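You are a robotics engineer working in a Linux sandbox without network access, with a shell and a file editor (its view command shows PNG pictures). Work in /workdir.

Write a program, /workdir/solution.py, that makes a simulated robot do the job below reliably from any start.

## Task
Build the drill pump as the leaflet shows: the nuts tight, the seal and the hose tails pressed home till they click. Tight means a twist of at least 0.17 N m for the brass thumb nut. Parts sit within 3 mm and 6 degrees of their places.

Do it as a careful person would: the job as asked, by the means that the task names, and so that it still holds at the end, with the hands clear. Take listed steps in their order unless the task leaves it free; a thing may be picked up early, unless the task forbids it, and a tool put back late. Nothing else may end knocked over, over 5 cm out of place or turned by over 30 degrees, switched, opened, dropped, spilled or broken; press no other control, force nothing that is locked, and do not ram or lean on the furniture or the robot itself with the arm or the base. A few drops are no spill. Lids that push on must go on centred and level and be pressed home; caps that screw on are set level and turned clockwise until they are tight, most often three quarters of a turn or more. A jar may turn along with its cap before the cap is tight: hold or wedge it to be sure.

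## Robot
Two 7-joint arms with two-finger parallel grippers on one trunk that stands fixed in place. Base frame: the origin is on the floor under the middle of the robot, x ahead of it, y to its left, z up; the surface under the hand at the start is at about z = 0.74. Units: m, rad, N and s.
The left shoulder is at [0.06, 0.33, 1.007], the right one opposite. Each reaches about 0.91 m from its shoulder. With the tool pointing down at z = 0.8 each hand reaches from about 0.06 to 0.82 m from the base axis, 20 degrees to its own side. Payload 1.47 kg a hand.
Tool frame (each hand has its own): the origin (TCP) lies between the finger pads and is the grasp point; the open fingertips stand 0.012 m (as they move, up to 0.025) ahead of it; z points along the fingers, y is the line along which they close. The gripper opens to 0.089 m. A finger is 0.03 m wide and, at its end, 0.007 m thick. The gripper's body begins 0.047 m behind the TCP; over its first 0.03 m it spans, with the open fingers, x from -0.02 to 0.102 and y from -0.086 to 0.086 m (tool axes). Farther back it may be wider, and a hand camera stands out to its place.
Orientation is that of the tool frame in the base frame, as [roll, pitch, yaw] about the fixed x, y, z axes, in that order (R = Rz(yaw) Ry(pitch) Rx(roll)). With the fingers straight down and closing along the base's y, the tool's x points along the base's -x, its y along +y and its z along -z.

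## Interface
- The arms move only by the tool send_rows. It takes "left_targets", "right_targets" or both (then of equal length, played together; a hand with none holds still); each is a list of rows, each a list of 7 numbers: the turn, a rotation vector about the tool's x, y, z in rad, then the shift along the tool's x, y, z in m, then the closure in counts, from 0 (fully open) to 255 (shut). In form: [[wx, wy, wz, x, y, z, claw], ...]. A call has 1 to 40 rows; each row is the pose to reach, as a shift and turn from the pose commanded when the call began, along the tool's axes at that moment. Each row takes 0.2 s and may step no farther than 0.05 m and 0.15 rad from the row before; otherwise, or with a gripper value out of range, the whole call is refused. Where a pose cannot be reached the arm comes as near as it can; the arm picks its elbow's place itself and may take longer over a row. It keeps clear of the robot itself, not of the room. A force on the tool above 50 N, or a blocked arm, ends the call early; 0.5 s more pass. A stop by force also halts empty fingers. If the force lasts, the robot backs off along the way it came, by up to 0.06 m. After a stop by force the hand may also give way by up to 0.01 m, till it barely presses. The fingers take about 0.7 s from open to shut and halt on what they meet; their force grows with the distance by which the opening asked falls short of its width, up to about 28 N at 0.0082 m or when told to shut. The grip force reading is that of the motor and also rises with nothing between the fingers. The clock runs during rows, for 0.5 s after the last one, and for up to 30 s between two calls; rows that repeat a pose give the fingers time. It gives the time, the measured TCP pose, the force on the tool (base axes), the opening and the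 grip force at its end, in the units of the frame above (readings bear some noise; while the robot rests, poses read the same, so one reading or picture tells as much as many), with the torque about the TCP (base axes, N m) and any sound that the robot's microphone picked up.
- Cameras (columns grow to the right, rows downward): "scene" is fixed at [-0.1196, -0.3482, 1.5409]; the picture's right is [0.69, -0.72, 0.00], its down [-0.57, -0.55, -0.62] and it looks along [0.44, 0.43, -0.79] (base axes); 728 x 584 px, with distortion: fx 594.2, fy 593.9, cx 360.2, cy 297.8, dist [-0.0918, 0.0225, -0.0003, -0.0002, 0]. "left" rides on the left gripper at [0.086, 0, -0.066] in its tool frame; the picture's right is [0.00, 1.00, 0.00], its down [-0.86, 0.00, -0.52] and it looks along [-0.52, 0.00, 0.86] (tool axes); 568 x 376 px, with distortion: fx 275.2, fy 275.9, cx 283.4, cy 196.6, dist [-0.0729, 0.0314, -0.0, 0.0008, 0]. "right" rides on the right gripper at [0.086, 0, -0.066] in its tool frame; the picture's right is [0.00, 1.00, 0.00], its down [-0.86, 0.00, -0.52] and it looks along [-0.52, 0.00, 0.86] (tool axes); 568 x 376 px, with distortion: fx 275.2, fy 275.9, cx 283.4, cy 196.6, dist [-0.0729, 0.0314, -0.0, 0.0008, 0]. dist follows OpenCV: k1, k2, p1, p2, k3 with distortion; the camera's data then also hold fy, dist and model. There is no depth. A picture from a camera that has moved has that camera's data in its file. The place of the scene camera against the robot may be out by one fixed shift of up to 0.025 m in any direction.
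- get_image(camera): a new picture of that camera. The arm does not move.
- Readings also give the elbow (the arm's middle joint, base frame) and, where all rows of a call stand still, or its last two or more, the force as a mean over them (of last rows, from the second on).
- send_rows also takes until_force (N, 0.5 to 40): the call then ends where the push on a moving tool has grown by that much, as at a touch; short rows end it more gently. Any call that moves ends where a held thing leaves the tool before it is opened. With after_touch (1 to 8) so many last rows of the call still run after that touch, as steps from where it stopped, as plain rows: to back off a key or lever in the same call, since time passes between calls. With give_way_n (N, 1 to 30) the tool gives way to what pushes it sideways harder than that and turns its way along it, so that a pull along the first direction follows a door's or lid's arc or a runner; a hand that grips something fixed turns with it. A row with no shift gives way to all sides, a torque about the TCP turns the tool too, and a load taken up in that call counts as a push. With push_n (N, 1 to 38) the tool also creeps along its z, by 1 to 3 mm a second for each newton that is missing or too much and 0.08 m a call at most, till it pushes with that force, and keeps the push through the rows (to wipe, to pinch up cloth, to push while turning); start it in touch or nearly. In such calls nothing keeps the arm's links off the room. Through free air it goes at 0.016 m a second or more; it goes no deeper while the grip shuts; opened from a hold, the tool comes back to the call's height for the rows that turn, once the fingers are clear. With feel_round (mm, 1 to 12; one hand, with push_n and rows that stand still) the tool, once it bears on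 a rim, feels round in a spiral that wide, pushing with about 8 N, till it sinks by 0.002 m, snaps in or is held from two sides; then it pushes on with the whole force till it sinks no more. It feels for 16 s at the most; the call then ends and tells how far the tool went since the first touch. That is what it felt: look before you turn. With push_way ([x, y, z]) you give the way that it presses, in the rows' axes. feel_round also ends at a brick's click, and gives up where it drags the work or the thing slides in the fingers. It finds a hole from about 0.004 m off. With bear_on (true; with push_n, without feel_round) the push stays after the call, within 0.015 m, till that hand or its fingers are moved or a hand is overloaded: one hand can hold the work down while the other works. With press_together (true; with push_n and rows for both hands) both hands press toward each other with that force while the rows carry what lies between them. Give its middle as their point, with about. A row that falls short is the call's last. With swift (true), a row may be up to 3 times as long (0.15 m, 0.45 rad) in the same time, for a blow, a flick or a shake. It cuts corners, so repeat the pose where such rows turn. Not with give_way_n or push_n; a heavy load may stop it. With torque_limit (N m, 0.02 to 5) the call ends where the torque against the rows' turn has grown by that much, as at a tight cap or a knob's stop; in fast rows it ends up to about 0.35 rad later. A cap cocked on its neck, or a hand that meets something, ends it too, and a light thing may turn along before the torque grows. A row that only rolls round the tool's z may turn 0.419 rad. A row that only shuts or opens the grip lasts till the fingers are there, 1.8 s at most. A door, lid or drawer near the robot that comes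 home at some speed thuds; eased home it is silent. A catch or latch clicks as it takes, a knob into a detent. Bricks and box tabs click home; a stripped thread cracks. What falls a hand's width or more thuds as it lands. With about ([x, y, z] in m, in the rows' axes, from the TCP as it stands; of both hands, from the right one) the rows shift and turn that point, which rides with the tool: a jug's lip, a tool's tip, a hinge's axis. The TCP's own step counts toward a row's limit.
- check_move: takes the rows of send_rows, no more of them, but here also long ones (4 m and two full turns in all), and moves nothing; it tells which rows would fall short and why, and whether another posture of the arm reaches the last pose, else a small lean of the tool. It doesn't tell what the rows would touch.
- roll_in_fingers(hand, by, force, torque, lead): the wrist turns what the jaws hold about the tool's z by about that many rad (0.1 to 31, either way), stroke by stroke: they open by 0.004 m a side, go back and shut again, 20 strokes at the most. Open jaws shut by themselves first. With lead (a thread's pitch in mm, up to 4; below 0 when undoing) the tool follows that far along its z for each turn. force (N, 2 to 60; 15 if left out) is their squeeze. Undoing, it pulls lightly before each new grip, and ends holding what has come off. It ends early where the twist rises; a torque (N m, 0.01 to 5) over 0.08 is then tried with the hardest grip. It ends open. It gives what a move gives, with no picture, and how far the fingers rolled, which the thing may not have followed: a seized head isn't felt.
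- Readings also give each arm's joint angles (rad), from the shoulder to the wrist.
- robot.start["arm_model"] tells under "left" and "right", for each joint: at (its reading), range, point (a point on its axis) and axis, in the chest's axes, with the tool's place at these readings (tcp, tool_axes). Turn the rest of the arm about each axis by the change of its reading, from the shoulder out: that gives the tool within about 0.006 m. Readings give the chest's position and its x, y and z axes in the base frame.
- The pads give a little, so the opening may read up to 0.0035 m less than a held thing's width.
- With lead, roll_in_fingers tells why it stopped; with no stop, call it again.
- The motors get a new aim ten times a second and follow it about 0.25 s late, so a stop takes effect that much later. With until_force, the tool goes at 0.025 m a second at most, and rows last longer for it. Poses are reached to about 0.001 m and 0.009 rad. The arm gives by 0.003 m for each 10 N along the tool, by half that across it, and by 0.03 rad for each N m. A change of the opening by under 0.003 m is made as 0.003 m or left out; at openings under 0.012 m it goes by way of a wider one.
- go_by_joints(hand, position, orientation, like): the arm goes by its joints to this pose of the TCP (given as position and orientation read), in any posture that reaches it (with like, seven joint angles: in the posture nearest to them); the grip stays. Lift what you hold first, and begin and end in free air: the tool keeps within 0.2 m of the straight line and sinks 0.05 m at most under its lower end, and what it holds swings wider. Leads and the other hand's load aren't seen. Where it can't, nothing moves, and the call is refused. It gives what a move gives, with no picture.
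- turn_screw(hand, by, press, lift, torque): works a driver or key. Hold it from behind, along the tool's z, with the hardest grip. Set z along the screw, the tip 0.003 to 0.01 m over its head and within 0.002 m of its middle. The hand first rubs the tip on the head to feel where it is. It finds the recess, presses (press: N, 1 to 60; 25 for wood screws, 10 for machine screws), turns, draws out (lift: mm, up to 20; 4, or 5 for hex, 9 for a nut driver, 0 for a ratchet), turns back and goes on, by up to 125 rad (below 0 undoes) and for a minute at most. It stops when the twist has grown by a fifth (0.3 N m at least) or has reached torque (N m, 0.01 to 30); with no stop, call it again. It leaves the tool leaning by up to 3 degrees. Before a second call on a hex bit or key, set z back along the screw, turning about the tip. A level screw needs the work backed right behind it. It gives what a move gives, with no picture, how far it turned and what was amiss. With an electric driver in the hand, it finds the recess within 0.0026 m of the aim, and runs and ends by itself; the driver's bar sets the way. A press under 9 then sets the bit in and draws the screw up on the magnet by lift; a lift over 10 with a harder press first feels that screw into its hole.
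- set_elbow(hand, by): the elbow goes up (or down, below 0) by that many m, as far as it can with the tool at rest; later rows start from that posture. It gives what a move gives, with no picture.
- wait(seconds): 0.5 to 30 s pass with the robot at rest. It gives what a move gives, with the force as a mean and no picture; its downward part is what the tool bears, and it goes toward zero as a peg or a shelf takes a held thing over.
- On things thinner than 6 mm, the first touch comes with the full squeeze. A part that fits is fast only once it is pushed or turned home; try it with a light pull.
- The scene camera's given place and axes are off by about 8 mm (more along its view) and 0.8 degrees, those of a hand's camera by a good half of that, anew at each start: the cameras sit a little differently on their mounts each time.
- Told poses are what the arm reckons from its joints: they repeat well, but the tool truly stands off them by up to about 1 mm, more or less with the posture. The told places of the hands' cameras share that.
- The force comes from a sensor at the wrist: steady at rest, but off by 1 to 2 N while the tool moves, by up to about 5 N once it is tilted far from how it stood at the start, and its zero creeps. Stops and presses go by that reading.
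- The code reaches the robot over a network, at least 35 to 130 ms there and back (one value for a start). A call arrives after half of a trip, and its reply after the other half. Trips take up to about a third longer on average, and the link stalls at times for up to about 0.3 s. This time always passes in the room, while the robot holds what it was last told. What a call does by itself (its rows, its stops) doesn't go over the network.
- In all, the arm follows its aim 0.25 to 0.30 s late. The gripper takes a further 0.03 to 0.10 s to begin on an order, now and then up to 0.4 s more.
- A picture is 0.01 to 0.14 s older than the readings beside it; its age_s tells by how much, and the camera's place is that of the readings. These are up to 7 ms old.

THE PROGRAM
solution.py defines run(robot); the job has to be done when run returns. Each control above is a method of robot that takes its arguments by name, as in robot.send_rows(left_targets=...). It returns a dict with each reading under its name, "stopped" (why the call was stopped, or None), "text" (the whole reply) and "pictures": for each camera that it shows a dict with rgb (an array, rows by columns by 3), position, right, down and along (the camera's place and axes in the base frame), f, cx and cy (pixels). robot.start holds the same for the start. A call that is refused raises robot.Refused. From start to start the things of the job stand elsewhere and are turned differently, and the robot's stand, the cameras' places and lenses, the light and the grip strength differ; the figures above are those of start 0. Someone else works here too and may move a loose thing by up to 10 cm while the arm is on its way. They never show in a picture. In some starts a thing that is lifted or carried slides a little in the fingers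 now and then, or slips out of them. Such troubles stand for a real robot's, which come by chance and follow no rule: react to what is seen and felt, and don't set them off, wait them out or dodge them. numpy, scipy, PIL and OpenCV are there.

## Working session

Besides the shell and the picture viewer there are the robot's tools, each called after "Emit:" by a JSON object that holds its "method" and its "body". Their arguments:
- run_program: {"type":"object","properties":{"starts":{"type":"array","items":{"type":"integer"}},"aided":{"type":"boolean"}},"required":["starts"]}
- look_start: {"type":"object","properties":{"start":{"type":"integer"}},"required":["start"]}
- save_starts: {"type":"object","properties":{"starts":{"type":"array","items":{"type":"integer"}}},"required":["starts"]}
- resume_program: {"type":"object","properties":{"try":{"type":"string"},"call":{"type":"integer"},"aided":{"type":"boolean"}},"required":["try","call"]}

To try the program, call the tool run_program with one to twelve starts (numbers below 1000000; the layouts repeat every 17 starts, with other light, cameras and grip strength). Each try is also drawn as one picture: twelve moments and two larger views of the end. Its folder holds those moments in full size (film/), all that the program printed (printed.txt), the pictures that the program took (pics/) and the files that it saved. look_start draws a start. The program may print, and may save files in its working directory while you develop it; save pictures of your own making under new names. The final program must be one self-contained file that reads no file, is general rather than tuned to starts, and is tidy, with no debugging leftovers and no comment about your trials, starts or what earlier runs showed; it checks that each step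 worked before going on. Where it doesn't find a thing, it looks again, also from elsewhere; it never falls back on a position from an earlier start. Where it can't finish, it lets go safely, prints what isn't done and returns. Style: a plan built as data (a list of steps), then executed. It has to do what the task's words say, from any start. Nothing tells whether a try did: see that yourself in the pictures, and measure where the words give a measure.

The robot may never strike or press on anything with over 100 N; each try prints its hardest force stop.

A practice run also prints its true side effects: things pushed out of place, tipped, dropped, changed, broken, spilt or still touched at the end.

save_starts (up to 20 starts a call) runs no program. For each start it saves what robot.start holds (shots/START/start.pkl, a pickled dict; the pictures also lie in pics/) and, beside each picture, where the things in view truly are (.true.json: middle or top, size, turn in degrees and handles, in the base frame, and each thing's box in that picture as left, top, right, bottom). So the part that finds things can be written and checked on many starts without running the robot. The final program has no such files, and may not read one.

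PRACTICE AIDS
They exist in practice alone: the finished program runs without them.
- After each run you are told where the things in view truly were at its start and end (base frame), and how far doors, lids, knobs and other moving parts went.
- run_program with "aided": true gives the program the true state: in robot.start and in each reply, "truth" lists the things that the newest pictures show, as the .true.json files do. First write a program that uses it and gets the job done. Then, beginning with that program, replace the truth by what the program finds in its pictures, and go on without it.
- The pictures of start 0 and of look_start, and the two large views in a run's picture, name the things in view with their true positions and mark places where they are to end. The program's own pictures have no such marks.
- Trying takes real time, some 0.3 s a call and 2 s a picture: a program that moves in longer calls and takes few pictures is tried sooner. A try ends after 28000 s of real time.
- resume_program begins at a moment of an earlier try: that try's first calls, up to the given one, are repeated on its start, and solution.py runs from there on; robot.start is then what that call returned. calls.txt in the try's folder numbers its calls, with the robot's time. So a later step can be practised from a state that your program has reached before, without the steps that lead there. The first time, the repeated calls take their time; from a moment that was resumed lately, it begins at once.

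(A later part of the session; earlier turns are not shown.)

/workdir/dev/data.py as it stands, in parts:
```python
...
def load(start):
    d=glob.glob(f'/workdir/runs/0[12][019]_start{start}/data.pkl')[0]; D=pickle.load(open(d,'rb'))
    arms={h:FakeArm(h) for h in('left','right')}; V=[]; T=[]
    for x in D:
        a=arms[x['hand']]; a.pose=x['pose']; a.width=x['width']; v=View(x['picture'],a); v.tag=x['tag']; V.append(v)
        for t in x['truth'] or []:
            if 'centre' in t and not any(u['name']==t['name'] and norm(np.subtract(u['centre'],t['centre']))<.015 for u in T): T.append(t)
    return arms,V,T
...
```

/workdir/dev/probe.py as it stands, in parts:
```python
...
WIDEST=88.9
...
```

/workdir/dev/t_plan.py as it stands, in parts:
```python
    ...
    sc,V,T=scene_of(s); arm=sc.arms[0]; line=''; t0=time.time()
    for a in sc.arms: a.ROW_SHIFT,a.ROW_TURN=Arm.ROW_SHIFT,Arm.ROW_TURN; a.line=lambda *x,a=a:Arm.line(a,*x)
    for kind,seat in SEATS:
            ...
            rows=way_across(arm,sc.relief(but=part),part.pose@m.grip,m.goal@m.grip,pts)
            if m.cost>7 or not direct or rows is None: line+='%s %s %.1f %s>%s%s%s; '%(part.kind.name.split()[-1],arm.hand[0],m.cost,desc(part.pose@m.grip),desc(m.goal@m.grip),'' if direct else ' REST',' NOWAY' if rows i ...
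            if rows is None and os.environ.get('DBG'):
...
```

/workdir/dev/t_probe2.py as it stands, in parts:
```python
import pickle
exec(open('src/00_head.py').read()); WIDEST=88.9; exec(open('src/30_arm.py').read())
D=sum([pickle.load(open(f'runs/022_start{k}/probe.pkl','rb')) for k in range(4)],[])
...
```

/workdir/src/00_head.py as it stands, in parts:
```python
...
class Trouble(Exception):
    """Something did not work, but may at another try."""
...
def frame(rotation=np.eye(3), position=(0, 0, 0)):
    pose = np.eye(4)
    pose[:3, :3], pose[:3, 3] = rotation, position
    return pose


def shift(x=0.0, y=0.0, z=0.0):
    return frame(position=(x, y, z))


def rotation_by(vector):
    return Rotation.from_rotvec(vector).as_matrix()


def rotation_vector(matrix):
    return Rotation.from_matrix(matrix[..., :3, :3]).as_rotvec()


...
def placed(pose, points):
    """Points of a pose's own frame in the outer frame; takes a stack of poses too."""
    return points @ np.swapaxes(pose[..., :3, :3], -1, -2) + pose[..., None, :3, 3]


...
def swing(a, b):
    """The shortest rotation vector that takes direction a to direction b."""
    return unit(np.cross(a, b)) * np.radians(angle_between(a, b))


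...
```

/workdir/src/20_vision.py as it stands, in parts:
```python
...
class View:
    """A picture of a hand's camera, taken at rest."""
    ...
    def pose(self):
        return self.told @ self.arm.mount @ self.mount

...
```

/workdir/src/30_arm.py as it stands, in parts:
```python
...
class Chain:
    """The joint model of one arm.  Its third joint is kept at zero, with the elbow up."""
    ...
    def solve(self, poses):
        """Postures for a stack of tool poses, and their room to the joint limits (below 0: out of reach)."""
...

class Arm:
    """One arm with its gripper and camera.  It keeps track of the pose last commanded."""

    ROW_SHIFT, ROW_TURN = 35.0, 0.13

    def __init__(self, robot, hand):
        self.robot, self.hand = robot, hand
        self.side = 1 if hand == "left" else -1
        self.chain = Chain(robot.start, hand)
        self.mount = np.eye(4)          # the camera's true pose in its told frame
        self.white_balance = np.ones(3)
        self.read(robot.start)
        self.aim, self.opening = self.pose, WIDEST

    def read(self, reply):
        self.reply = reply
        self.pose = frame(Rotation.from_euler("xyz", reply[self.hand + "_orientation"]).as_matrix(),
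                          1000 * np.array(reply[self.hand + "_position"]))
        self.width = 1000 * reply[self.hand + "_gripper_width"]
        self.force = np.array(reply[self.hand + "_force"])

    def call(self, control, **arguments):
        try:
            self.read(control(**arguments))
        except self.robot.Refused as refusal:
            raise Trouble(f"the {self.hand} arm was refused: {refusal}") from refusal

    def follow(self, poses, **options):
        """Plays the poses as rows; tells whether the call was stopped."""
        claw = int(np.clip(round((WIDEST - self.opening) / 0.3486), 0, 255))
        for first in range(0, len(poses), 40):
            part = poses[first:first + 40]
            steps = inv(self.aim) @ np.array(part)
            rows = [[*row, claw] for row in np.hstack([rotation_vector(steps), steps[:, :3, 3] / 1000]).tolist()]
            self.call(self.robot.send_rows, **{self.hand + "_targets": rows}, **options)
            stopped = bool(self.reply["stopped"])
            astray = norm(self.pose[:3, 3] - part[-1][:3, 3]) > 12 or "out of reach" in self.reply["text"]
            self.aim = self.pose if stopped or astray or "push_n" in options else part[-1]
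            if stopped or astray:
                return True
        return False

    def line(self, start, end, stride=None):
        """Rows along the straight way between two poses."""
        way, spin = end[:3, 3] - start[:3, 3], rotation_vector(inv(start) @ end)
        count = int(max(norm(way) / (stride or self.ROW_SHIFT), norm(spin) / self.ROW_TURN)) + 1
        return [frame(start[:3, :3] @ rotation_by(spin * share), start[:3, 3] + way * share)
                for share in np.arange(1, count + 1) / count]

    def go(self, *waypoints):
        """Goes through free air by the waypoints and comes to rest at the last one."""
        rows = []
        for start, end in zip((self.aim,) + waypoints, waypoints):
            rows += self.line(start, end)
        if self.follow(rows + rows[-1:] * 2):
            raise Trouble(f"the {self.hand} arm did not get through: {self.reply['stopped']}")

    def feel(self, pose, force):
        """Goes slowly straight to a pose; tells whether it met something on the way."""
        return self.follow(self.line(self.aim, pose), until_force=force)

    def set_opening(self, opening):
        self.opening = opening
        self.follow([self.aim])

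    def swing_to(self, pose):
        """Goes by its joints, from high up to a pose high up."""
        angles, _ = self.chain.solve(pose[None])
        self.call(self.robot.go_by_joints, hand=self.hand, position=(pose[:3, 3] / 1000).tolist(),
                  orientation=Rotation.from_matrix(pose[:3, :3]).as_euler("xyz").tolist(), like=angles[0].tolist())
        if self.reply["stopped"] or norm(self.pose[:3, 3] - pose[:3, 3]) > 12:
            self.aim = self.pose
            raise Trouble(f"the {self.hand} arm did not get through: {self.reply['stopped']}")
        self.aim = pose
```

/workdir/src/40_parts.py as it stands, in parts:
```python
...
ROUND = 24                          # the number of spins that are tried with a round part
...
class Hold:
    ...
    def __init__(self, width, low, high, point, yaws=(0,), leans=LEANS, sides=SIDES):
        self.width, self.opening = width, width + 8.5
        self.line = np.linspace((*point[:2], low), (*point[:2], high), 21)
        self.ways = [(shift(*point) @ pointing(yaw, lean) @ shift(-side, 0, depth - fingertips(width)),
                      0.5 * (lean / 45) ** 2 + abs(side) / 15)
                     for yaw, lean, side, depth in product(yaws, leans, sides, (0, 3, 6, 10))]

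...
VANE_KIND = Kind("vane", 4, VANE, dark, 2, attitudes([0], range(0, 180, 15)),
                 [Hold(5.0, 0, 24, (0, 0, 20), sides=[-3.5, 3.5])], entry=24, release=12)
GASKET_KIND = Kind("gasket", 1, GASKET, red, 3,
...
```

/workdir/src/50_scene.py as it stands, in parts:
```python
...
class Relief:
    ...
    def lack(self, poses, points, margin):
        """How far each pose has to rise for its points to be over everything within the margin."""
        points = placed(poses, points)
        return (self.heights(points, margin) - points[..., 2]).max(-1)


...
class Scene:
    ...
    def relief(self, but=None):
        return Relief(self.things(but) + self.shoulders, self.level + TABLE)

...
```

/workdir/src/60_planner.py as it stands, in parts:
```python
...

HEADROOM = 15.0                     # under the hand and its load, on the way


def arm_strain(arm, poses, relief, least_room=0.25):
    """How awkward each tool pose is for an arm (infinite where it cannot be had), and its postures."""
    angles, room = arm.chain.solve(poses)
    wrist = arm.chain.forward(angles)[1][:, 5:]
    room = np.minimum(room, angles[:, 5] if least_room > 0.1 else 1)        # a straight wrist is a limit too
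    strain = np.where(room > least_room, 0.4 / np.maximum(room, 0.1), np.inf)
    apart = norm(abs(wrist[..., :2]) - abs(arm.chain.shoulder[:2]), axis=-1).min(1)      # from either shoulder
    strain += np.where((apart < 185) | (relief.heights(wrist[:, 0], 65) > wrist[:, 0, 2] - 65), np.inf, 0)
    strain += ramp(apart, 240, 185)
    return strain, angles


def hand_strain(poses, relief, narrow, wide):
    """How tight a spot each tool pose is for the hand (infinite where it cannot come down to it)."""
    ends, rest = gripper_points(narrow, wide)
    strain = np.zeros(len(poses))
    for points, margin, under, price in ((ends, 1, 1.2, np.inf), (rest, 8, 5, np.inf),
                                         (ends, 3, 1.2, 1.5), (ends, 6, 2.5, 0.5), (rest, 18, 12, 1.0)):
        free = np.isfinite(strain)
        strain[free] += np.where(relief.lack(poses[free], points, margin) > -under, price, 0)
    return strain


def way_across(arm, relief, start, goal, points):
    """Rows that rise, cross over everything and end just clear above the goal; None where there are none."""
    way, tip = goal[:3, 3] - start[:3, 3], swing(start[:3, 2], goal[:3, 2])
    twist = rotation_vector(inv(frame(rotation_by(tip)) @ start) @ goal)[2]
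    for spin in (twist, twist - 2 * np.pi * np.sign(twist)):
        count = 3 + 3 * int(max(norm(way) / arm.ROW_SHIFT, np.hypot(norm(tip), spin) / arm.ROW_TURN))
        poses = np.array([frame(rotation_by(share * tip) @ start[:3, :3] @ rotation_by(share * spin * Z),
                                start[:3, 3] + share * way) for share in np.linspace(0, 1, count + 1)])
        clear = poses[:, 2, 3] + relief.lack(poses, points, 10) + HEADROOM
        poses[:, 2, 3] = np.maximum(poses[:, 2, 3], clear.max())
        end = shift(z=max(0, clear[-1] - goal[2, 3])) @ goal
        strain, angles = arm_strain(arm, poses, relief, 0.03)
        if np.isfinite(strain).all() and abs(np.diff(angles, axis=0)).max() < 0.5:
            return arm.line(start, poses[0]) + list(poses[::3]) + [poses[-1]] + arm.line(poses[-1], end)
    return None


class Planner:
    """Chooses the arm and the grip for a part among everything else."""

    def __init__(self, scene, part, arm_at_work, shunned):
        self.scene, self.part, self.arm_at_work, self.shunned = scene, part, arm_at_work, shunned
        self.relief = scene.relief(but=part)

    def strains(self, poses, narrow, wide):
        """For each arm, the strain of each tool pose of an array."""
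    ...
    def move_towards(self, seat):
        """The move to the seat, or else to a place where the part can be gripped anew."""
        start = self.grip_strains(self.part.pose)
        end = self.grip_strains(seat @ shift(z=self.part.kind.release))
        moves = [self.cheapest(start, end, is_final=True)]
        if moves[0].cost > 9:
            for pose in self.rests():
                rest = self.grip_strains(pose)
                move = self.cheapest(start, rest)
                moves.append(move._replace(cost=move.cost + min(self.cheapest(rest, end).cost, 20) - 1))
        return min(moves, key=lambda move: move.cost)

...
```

```bash
cd /workdir && python - <<'E'
import pickle,numpy as np
s=pickle.load(open('shots/0/start.pkl','rb'))
print(s.keys())
for h in ('left','right'):
    m=s['arm_model'][h]
    for k,v in m.items(): print(h,k,np.round(v,3).tolist() if not isinstance(v,str) else v)
E
ls runs/023*; head -c 1500 runs/023*/calls.txt; grep -rh "heard\|snap" runs/*/printed.txt | head -8 | cut -c1-600
```

```text
dict_keys(['stopped', 'text', 'time_s', 'left_position', 'left_orientation', 'left_force', 'left_torque', 'left_gripper_width', 'left_gripper_force', 'left_joint angles', 'left_elbow', 'right_position', 'right_orientation', 'right_force', 'right_torque', 'right_gripper_width', 'right_gripper_force', 'right_joint angles', 'right_elbow', 'chest position', 'chest axes', 'pictures', 'arm_model'])
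left at [0.704, -0.201, -0.228, 2.027, -0.047, 1.311, -2.649]
left range [[-3.054, 3.054], [-2.025, 2.059], [-3.054, 3.054], [-0.052, 3.159], [-3.054, 3.054], [-1.658, 3.107], [-3.054, 3.054]]
left point [[0.06, 0.33, 0.0], [0.06, 0.33, 0.0], [0.016, 0.368, 0.287], [0.061, 0.344, 0.297], [0.372, 0.182, 0.284], [0.372, 0.182, 0.284], [0.439, 0.146, 0.187]]
left axis [[0.0, 0.0, -1.0], [0.647, 0.762, 0.0], [0.152, -0.129, -0.98], [0.462, 0.886, -0.045], [-0.852, 0.457, 0.257], [0.473, 0.881, 0.0], [0.0, -0.0, 1.0]]
calls.txt
film
film.png
pics
printed.txt
solution.py
1 4.4 s go_by_joints
2 6.2 s go_by_joints
3 6.4 s check_move
4 6.6 s check_move
5 6.7 s check_move
6 6.8 s check_move
7 6.9 s check_move
8 7.0 s check_move
9 7.1 s check_move
10 7.2 s check_move
11 7.3 s check_move
12 7.5 s check_move
13 7.6 s check_move
14 7.7 s check_move
15 7.9 s check_move
16 8.0 s check_move
17 8.1 s check_move
18 8.2 s check_move
19 8.3 s check_move
20 8.4 s check_move
21 8.6 s check_move
22 8.7 s check_move
23 8.8 s check_move
24 8.9 s check_move
25 9.1 s check_move
26 9.2 s check_move
27 11.2 s go_by_joints
28 11.4 s check_move
29 11.5 s check_move
30 11.6 s check_move
31 11.7 s check_move
32 11.8 s check_move
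33 12.0 s check_move
34 12.1 s check_move
35 12.2 s check_move
36 12.3 s check_move
37 12.5 s check_move
38 12.7 s check_move
39 12.8 s check_move
40 12.9 s check_move
41 13.0 s check_move
42 13.1 s check_move
43 13.2 s check_move
44 13.3 s check_move
45 13.5 s check_move
46 13.6 s check_move
47 13.7 s check_move
48 13.8 s check_move
49 14.0 s check_move
50 14.1 s check_move
51 14.2 s check_move
52 16.2 s go_by_joints
53 16.4 s check_move
54 16.5 s check_move
55 16.6 s check_move
56 16.9 s check_move
57 17.0 s check_move
58 17.1 s check_move
59 17.2 s check_move
60 17.3 s check_move
61 17.4 s check_move
62 17.6 s check_move
63 17.7 s check_move
64 17.8 s check_move
65 17.9 s check_move
66 18.0 s check_move
67 18.1 s check_move
68 18.3 s check_move
69 18.4 s check_move
70 18.5 s check_move
71 18.8 s check_move
72 18.9 s check_move
73 19.0 s checkl go{'until_force': 35} at [425.6  17.7 847.4] err [ 0.1 -2.2 14.4] [-0. -3. -4.] F [-8.2, 5.1, 28.5] T [0.4, 0.5, 0.05] w 0.0195 3.5 t 386.9 ['heard: snap'] {'heard': 'snap'}
heard: snap
    X=best[1]; R.jgo(X[:3,3]+[0,0,30],X[:3,:3]); R.go(X[:3,3]-[0,0,15]); R.snap('t3'); R.show('tail','body'); R.snap('sc','scene')
    R.jgo(X[:3,3]+[0,0,30],X[:3,:3]); R.go(X[:3,3]-[0,0,15]); R.snap('t3'); R.show('tail','body'); R.snap('sc','scene')
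    R.jgo(X[:3,3]+[0,0,120],ori(120)); R.jgo(X[:3,3]+[0,0,30],X[:3,:3]); R.go(X[:3,3]-[0,0,15]); R.snap('t3'); R.show('tail','body'); R.snap('sc','scene')
    R.go(d=[0,0,60]); R.jgo(G[:3,3]-70*o[:,2],o); R.go(w=34); R.snap('t1'); R.show('tail'); R.go(G[:3,3],until_force=4); R.go(w=0); R.go(d=[0,0,150]); R.snap('t2'); R.show('tail')
    R.jgo(X[:3,3]+[0,0,50],X[:3,:3]); R.go(X[:3,3]-[0,0,15]); R.snap('t3'); R.show('tail','body'); R.snap('sc','scene')
l go{'push_n': 32} at [427.  -56.3 829.7] err [ 1.6 -1.6 -1.1] [0. 1. 2.] F [-1.7, 1.7, 1.6] T [0.05, 0.04, 0.04] w 0.0132 26.5 t 458.5 ['heard: snap', 'stops so far: 1, the hardest at 50 N', 'stopped in row 6 (left hand): the force on the tool passed its limit at 50 N (the readings are from after the stop); the commanded pose is now the measured one'] {'heard': 'snap', 'stops so far': '1, the hardest at 50 N'}Traceback (most recent call last):
  File "<stdin>", line 6, in <module>
    return _wrapfunc(a, 'round', decimals=decimals, out=out)
    return _wrapit(obj, method, *args, **kwds)
    result = getattr(arr, method)(*args, **kwds)
numpy._core._exceptions._UFuncOutputCastingError: Cannot cast ufunc 'multiply' output from dtype('float64') to dtype('bool') with casting rule 'same_kind'
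```

```bash
cd /workdir && python - <<'E'
import re
def sub(f,a,b):
    s=open(f).read(); assert s.count(a)==1,(f,a,s.count(a)); open(f,'w').write(s.replace(a,b))
sub('src/40_parts.py','width, width + 8.5','width, width + 8')
sub('src/40_parts.py','sides=[-3.5, 3.5]','sides=[-3, 3]')
f='src/60_planner.py'
sub(f,'''    room = np.minimum(room, angles[:, 5] if least_room > 0.1 else 1)        # a straight wrist is a limit too
''','''    room = np.minimum(room, angles[:, 3] - 0.6)         # a straight elbow or wrist is a limit too
    room = np.minimum(room, np.minimum(angles[:, 5], 1.8 - abs(angles[:, 4])) if least_room > 0.1 else 1)
''')
sub(f,'''((ends, 1, 1.2, np.inf), (rest, 8, 5, np.inf),
                                         (ends, 3, 1.2, 1.5), (ends, 6, 2.5, 0.5), (rest, 18, 12, 1.0)):''','''((ends, 0, 1.2, np.inf), (rest, 8, 5, np.inf), (ends, 1, 1.2, 6.0),
                                         (ends, 3, 1.2, 1.5), (ends, 6, 2.5, 0.5), (rest, 18, 12, 1.0)):''')
s=open(f).read()
a=s.index('def way_across'); b=s.index('class Planner')
s=s[:a]+'''def way_across(arm, relief, start, goal, points):
    """Rows that rise, cross over everything and end clear above the goal; None where there are none."""
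    way, tip = goal[:3, 3] - start[:3, 3], swing(start[:3, 2], goal[:3, 2])
    twist = rotation_vector(inv(frame(rotation_by(tip)) @ start) @ goal)[2]
    for spin in (twist, twist - 2 * np.pi * np.sign(twist)):
        count = 3 + 3 * int(max(norm(way) / arm.ROW_SHIFT, np.hypot(norm(tip), spin) / arm.ROW_TURN))
        poses = np.array([frame(rotation_by(share * tip) @ start[:3, :3] @ rotation_by(share * spin * Z),
                                start[:3, 3] + share * way) for share in np.linspace(0, 1, count + 1)])
        clear = poses[:, 2, 3] + relief.lack(poses, points, 10) + HEADROOM
        end = shift(z=max(0, clear[-1] - goal[2, 3])) @ goal
        if norm(way[:2]) > 20:
            clear = np.maximum(clear, poses[:, 2, 3] - placed(poses, points)[..., 2].min(1) + relief.table + CRUISE)
        clear = ndimage.maximum_filter1d(np.maximum(clear, poses[:, 2, 3]), 13)
        poses[:, 2, 3] = np.minimum(np.maximum.accumulate(clear), np.maximum.accumulate(clear[::-1])[::-1])
        strain, angles = arm_strain(arm, poses, relief, 0.03)
        if np.isfinite(strain).all() and abs(np.diff(angles, axis=0)).max() < 0.5:
            return arm.rows(start, poses[0], *poses[::3], poses[-1], end)
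    return None


'''+s[b:]
s=s.replace('''HEADROOM = 15.0                     # under the hand and its load, on the way
''','''HEADROOM, CRUISE = 15.0, 75.0       # under the hand and its load on the way: over any thing, over the table
''')
s=s.replace("if moves[0].cost > 9:","if moves[0].cost > (9 if self.part.kind.folds == ROUND else 30):")
open(f,'w').write(s)

f='src/30_arm.py'
s=open(f).read()
a=s.index('class Arm')
s=s[:a]+'''class Arm:
    """One arm with its gripper and camera.  It keeps track of the pose last commanded."""

    ROW_SHIFT, ROW_TURN = 35.0, 0.13

    def __init__(self, robot, hand):
        self.robot, self.hand = robot, hand
        self.side = 1 if hand == "left" else -1
        self.chain = Chain(robot.start, hand)
        self.mount = np.eye(4)          # the camera's true pose in its told frame
        self.white_balance = np.ones(3)
        self.clicks = 0
        self.read(robot.start)
        self.aim, self.opening = self.pose, WIDEST

    def read(self, reply):
        self.reply = reply
        self.pose = frame(Rotation.from_euler("xyz", reply[self.hand + "_orientation"]).as_matrix(),
                          1000 * np.array(reply[self.hand + "_position"]))
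        self.width = 1000 * reply[self.hand + "_gripper_width"]
        self.clicks += any(word in str(reply.get("heard")) for word in ("snap", "click"))

    def call(self, control, **arguments):
        try:
            self.read(control(**arguments))
        except self.robot.Refused as refusal:
            raise Trouble(f"the {self.hand} arm was refused: {refusal}") from refusal

    def look(self):
        return View(self.robot.get_image(camera=self.hand)["pictures"][self.hand], self)

    def rows(self, *waypoints, stride=ROW_SHIFT):
        """Poses, a row apart, along the straight ways from the first waypoint to the last."""
        rows = []
        for start, end in zip(waypoints, waypoints[1:]):
            way, spin = end[:3, 3] - start[:3, 3], rotation_vector(inv(start) @ end)
            count = int(max(norm(way) / stride, norm(spin) / self.ROW_TURN)) + 1
            rows += [frame(start[:3, :3] @ rotation_by(spin * share), start[:3, 3] + way * share)
                     for share in np.arange(1, count + 1) / count]
        return rows

    def targets(self, poses):
        steps = inv(self.aim) @ np.array(poses)
        claw = int(np.clip(round((WIDEST - self.opening) / 0.3486), 0, 255))
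        rows = np.hstack([rotation_vector(steps), steps[:, :3, 3] / 1000]).tolist()
        return {self.hand + "_targets": [row + [claw] for row in rows]}

    def reaches(self, poses):
        """Whether the robot expects to get through the poses."""
        some = [poses[k] for k in np.unique(np.linspace(0, len(poses) - 1, 40).round().astype(int))]
        try:
            return "every row" in self.robot.check_move(**self.targets(some))["text"]
        except self.robot.Refused:
            return True

    def follow(self, poses, **options):
        """Plays the poses as rows; tells whether it got to the last one."""
        for first in range(0, len(poses), 40):
            part = poses[first:first + 40]
            self.call(self.robot.send_rows, **self.targets(part), **options)
            short = (self.reply["stopped"] or "out of reach" in self.reply["text"]
                     or norm(self.pose[:3, 3] - part[-1][:3, 3]) > 12)
            self.aim = self.pose if short or "push_n" in options else part[-1]
            if short:
                return False
        return True

    def travel(self, rows):
        """Goes through free air and comes to rest."""
        if not self.follow(rows + rows[-1:] * 2):
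            raise Trouble(f"the {self.hand} arm did not get through: {self.reply['stopped'] or 'out of reach'}")

    def go(self, pose):
        self.travel(self.rows(self.aim, pose))

    def rise(self, height):
        """Goes straight up to a height, also after a call that ends early."""
        goal = shift(z=max(0, height - self.aim[2, 3])) @ self.aim
        if not self.follow(self.rows(self.aim, goal, goal, stride=15)):
            self.go(goal)

    def feel(self, pose, force, stride=5.0):
        """Goes slowly straight to a pose; tells whether it got there without meeting the force."""
        return self.follow(self.rows(self.aim, pose, stride=stride), until_force=force)

    def feel_round(self):
        """Searches for a hole below, and sinks into it."""
        self.follow([self.aim] * 2, feel_round=3, push_n=8, push_way=(-Z @ self.aim[:3, :3]).tolist())

    def set_opening(self, opening):
        self.opening = opening
        self.follow([self.aim])

    def roll(self, torque):
        """Screws down what is between the fingers; tells whether the twist rose to the torque."""
        self.call(self.robot.roll_in_fingers, hand=self.hand, by=31, force=15, torque=torque, lead=1)
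        self.aim, self.opening = self.pose, self.width
        return "rose to the torque" in self.reply["text"]

    def swing_to(self, pose):
        """Goes by its joints, from high up to a pose high up."""
        angles, _ = self.chain.solve(pose[None])
        self.call(self.robot.go_by_joints, hand=self.hand, position=(pose[:3, 3] / 1000).tolist(),
                  orientation=Rotation.from_matrix(pose[:3, :3]).as_euler("xyz").tolist(), like=angles[0].tolist())
        if self.reply["stopped"] or norm(self.pose[:3, 3] - pose[:3, 3]) > 12:
            self.aim = self.pose
            raise Trouble(f"the {self.hand} arm did not get through: {self.reply['stopped']}")
        self.aim = pose


'''
open(f,'w').write(s)
s=open('src/20_vision.py').read().rstrip('\n')+'\n\n\n'; open('src/20_vision.py','w').write(s)
sub('dev/t_plan.py','a.line=lambda *x,a=a:Arm.line(a,*x)','a.rows=lambda *x,a=a,**k:Arm.rows(a,*x,**k)')
sub('dev/t_plan.py','m.cost>7 or','m.cost>9 or')
E
(OMP_NUM_THREADS=1 DBG=1 python dev/t_plan.py 18 19 20 21 22 23 24 25 > v/p1.txt 2>&1 & OMP_NUM_THREADS=1 DBG=1 python dev/t_plan.py 26 27 28 29 30 31 32 33 34 > v/p2.txt 2>&1; wait); cat v/p1.txt v/p2.txt | cut -c1-400; grep -rh "fingers rolled" runs/*/printed.txt | tail -3 | cut -c1-700
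```

```text
rotor [(216, 4)]; cover [(56, 3)]; gasket [(8, 3)]; seal [(321, 24)]; hose tail [(188, 24)]; thumb nut [(376, 24)]; vane [(130, 2)]; [1256, 1134]
1 nut l 10.5 t15/r0>t15/r0 REST; tail l 5.1 t14/r0>t0/r0 REST; tail l 13.5 t15/r15>t0/r0 REST;  71s
2 tail l 13.9 t15/r15>t0/r0 REST;  26s
3 tail r 16.7 t15/r15>t15/r0 REST;  28s
4  18s
5 tail l 9.3 t29/r0>t60/r0;  26s
6 tail l 10.5 t2/r0>t0/r0 REST;  32s
seal right [285. 309. 756.] [475.  21. 812.]
849.0 [inf 1.5 1.3 1.  0.8 0.6 0.5 0.5 0.4 0.4 0.4 0.4 0.4 0.4 0.4 0.4 0.4 0.4
 0.4 0.4 0.4 0.4] 
 [[-0.2 -0.2 -0.2 -0.2 -0.3 -0.3 -0.3 -0.3 -0.3 -0.3 -0.4 -0.4 -0.4 -0.4
  -0.4 -0.5 -0.5 -0.5 -0.5 -0.6 -0.6 -0.6]
 [ 1.1  1.1  1.1  1.1  1.1  1.1  1.1  1.1  1.1  1.1  1.1  1.1  1.   1.
   1.1  1.1  1.1  1.1  1.1  1.1  1.1  1.1]
 [-0.5 -0.4 -0.3 -0.1 -0.   0.1  0.2  0.3  0.5  0.6  0.7  0.8  1.   1.1
   1.2  1.3  1.4  1.6  1.7  1.8  1.9  2. ]]
849.0 [inf 1.6 1.4 1.2 1.1 0.9 0.7 0.6 0.5 0.5 0.4 0.4 0.4 0.5 0.5 0.6 0.8 1.1
 1.7 3.5 inf inf 3.5 1.6 1.1 0.8 0.6 0.5 0.4 0.4] 
 [[-0.2 -0.2 -0.2 -0.2 -0.2 -0.2 -0.3 -0.3 -0.3 -0.3 -0.3 -0.3 -0.3 -0.4
  -0.4 -0.4 -0.4 -0.4 -0.4 -0.5 -0.5 -0.5 -0.5 -0.5 -0.5 -0.5 -0.5 -0.6
  -0.6 -0.6]
 [ 1.1  1.1  1.1  1.1  1.1  1.1  1.1  1.1  1.1  1.1  1.1  1.1  1.1  1.1
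   1.1  1.1  1.   1.   1.   1.   1.   1.1  1.1  1.1  1.1  1.1  1.1  1.1
   1.1  1.1]
 [-0.5 -0.6 -0.8 -0.9 -1.  -1.1 -1.3 -1.4 -1.5 -1.7 -1.8 -1.9 -2.  -2.2
  -2.3 -2.4 -2.6 -2.7 -2.8 -2.9 -3.1  3.1  2.9  2.8  2.7  2.5  2.4  2.3
   2.2  2. ]]
7 seal r 7.6 t10/r9>t30/r0 NOWAY;  19s
8 tail r 14.9 t15/r15>t15/r0 REST;  28s
rotor [(216, 4)]; cover [(56, 3)]; gasket [(8, 3)]; seal [(321, 24)]; hose tail [(188, 24)]; thumb nut [(376, 24)]; vane [(130, 2)]; [1256, 1134]
9 vane r 9.1 t0/r0>t0/r0; nut l 11.6 t16/r0>t15/r0 REST; tail l 10.5 t1/r0>t0/r0 REST;  45s
10 nut l 11.0 t1/r0>t0/r0 REST;  37s
11 tail r 12.4 t11/r0>t0/r0 REST;  26s
12 tail l 10.5 t12/r0>t0/r0 REST; tail l 12.3 t2/r0>t15/r0 REST;  41s
13  21s
14 vane r 9.1 t0/r0>t0/r0; tail l 9.7 t29/r0>t60/r0;  30s
15 tail l 10.7 t0/r0>t0/r0 REST;  28s
16 tail l 12.1 t15/r0>t15/r0 REST; tail l 14.1 t21/r15>t15/r0 REST;  37s
0 nut r 9.8 t1/r0>t0/r0 REST; nut l 15.7 t15/r15>t0/r0 REST; tail l 10.3 t32/r15>t60/r0;  54s
l roll at [470.5  20.7 840.3] err [-0.7  0.8 -1.1] [  -8.    5. 2414.] F [0.3, 0.0, 0.0] T [0.0, 0.06, 0.0] w 0.0353 0.1 t 263.3 ['fingers rolled: 3.107', 'strokes: 3'] {'fingers rolled': 3.107, 'strokes': 3}
l roll at [470.6  21.8 837.5] err [ 0.2  1.1 -2.8] [   2.   -1. -180.] F [0.7, -0.6, 0.0] T [0.09, 0.11, 0.0] w 0.0353 0.1 t 334.2 ['fingers rolled: 19.024', 'strokes: 7'] {'fingers rolled': 19.024, 'strokes': 7}
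l roll at [470.7  21.7 837.2] err [ 0.3  1.  -3.1] [-7.00e+00  1.00e+00  2.27e+03] F [0.6, -0.4, 0.1] T [0.07, 0.11, 0.0] w 0.0347 0.0 t 355.7 ['fingers rolled: 0.628', 'strokes: 2', 'stopped: the twist at the wrist rose to the torque asked for'] {'fingers rolled': 0.628, 'strokes': 2}
```

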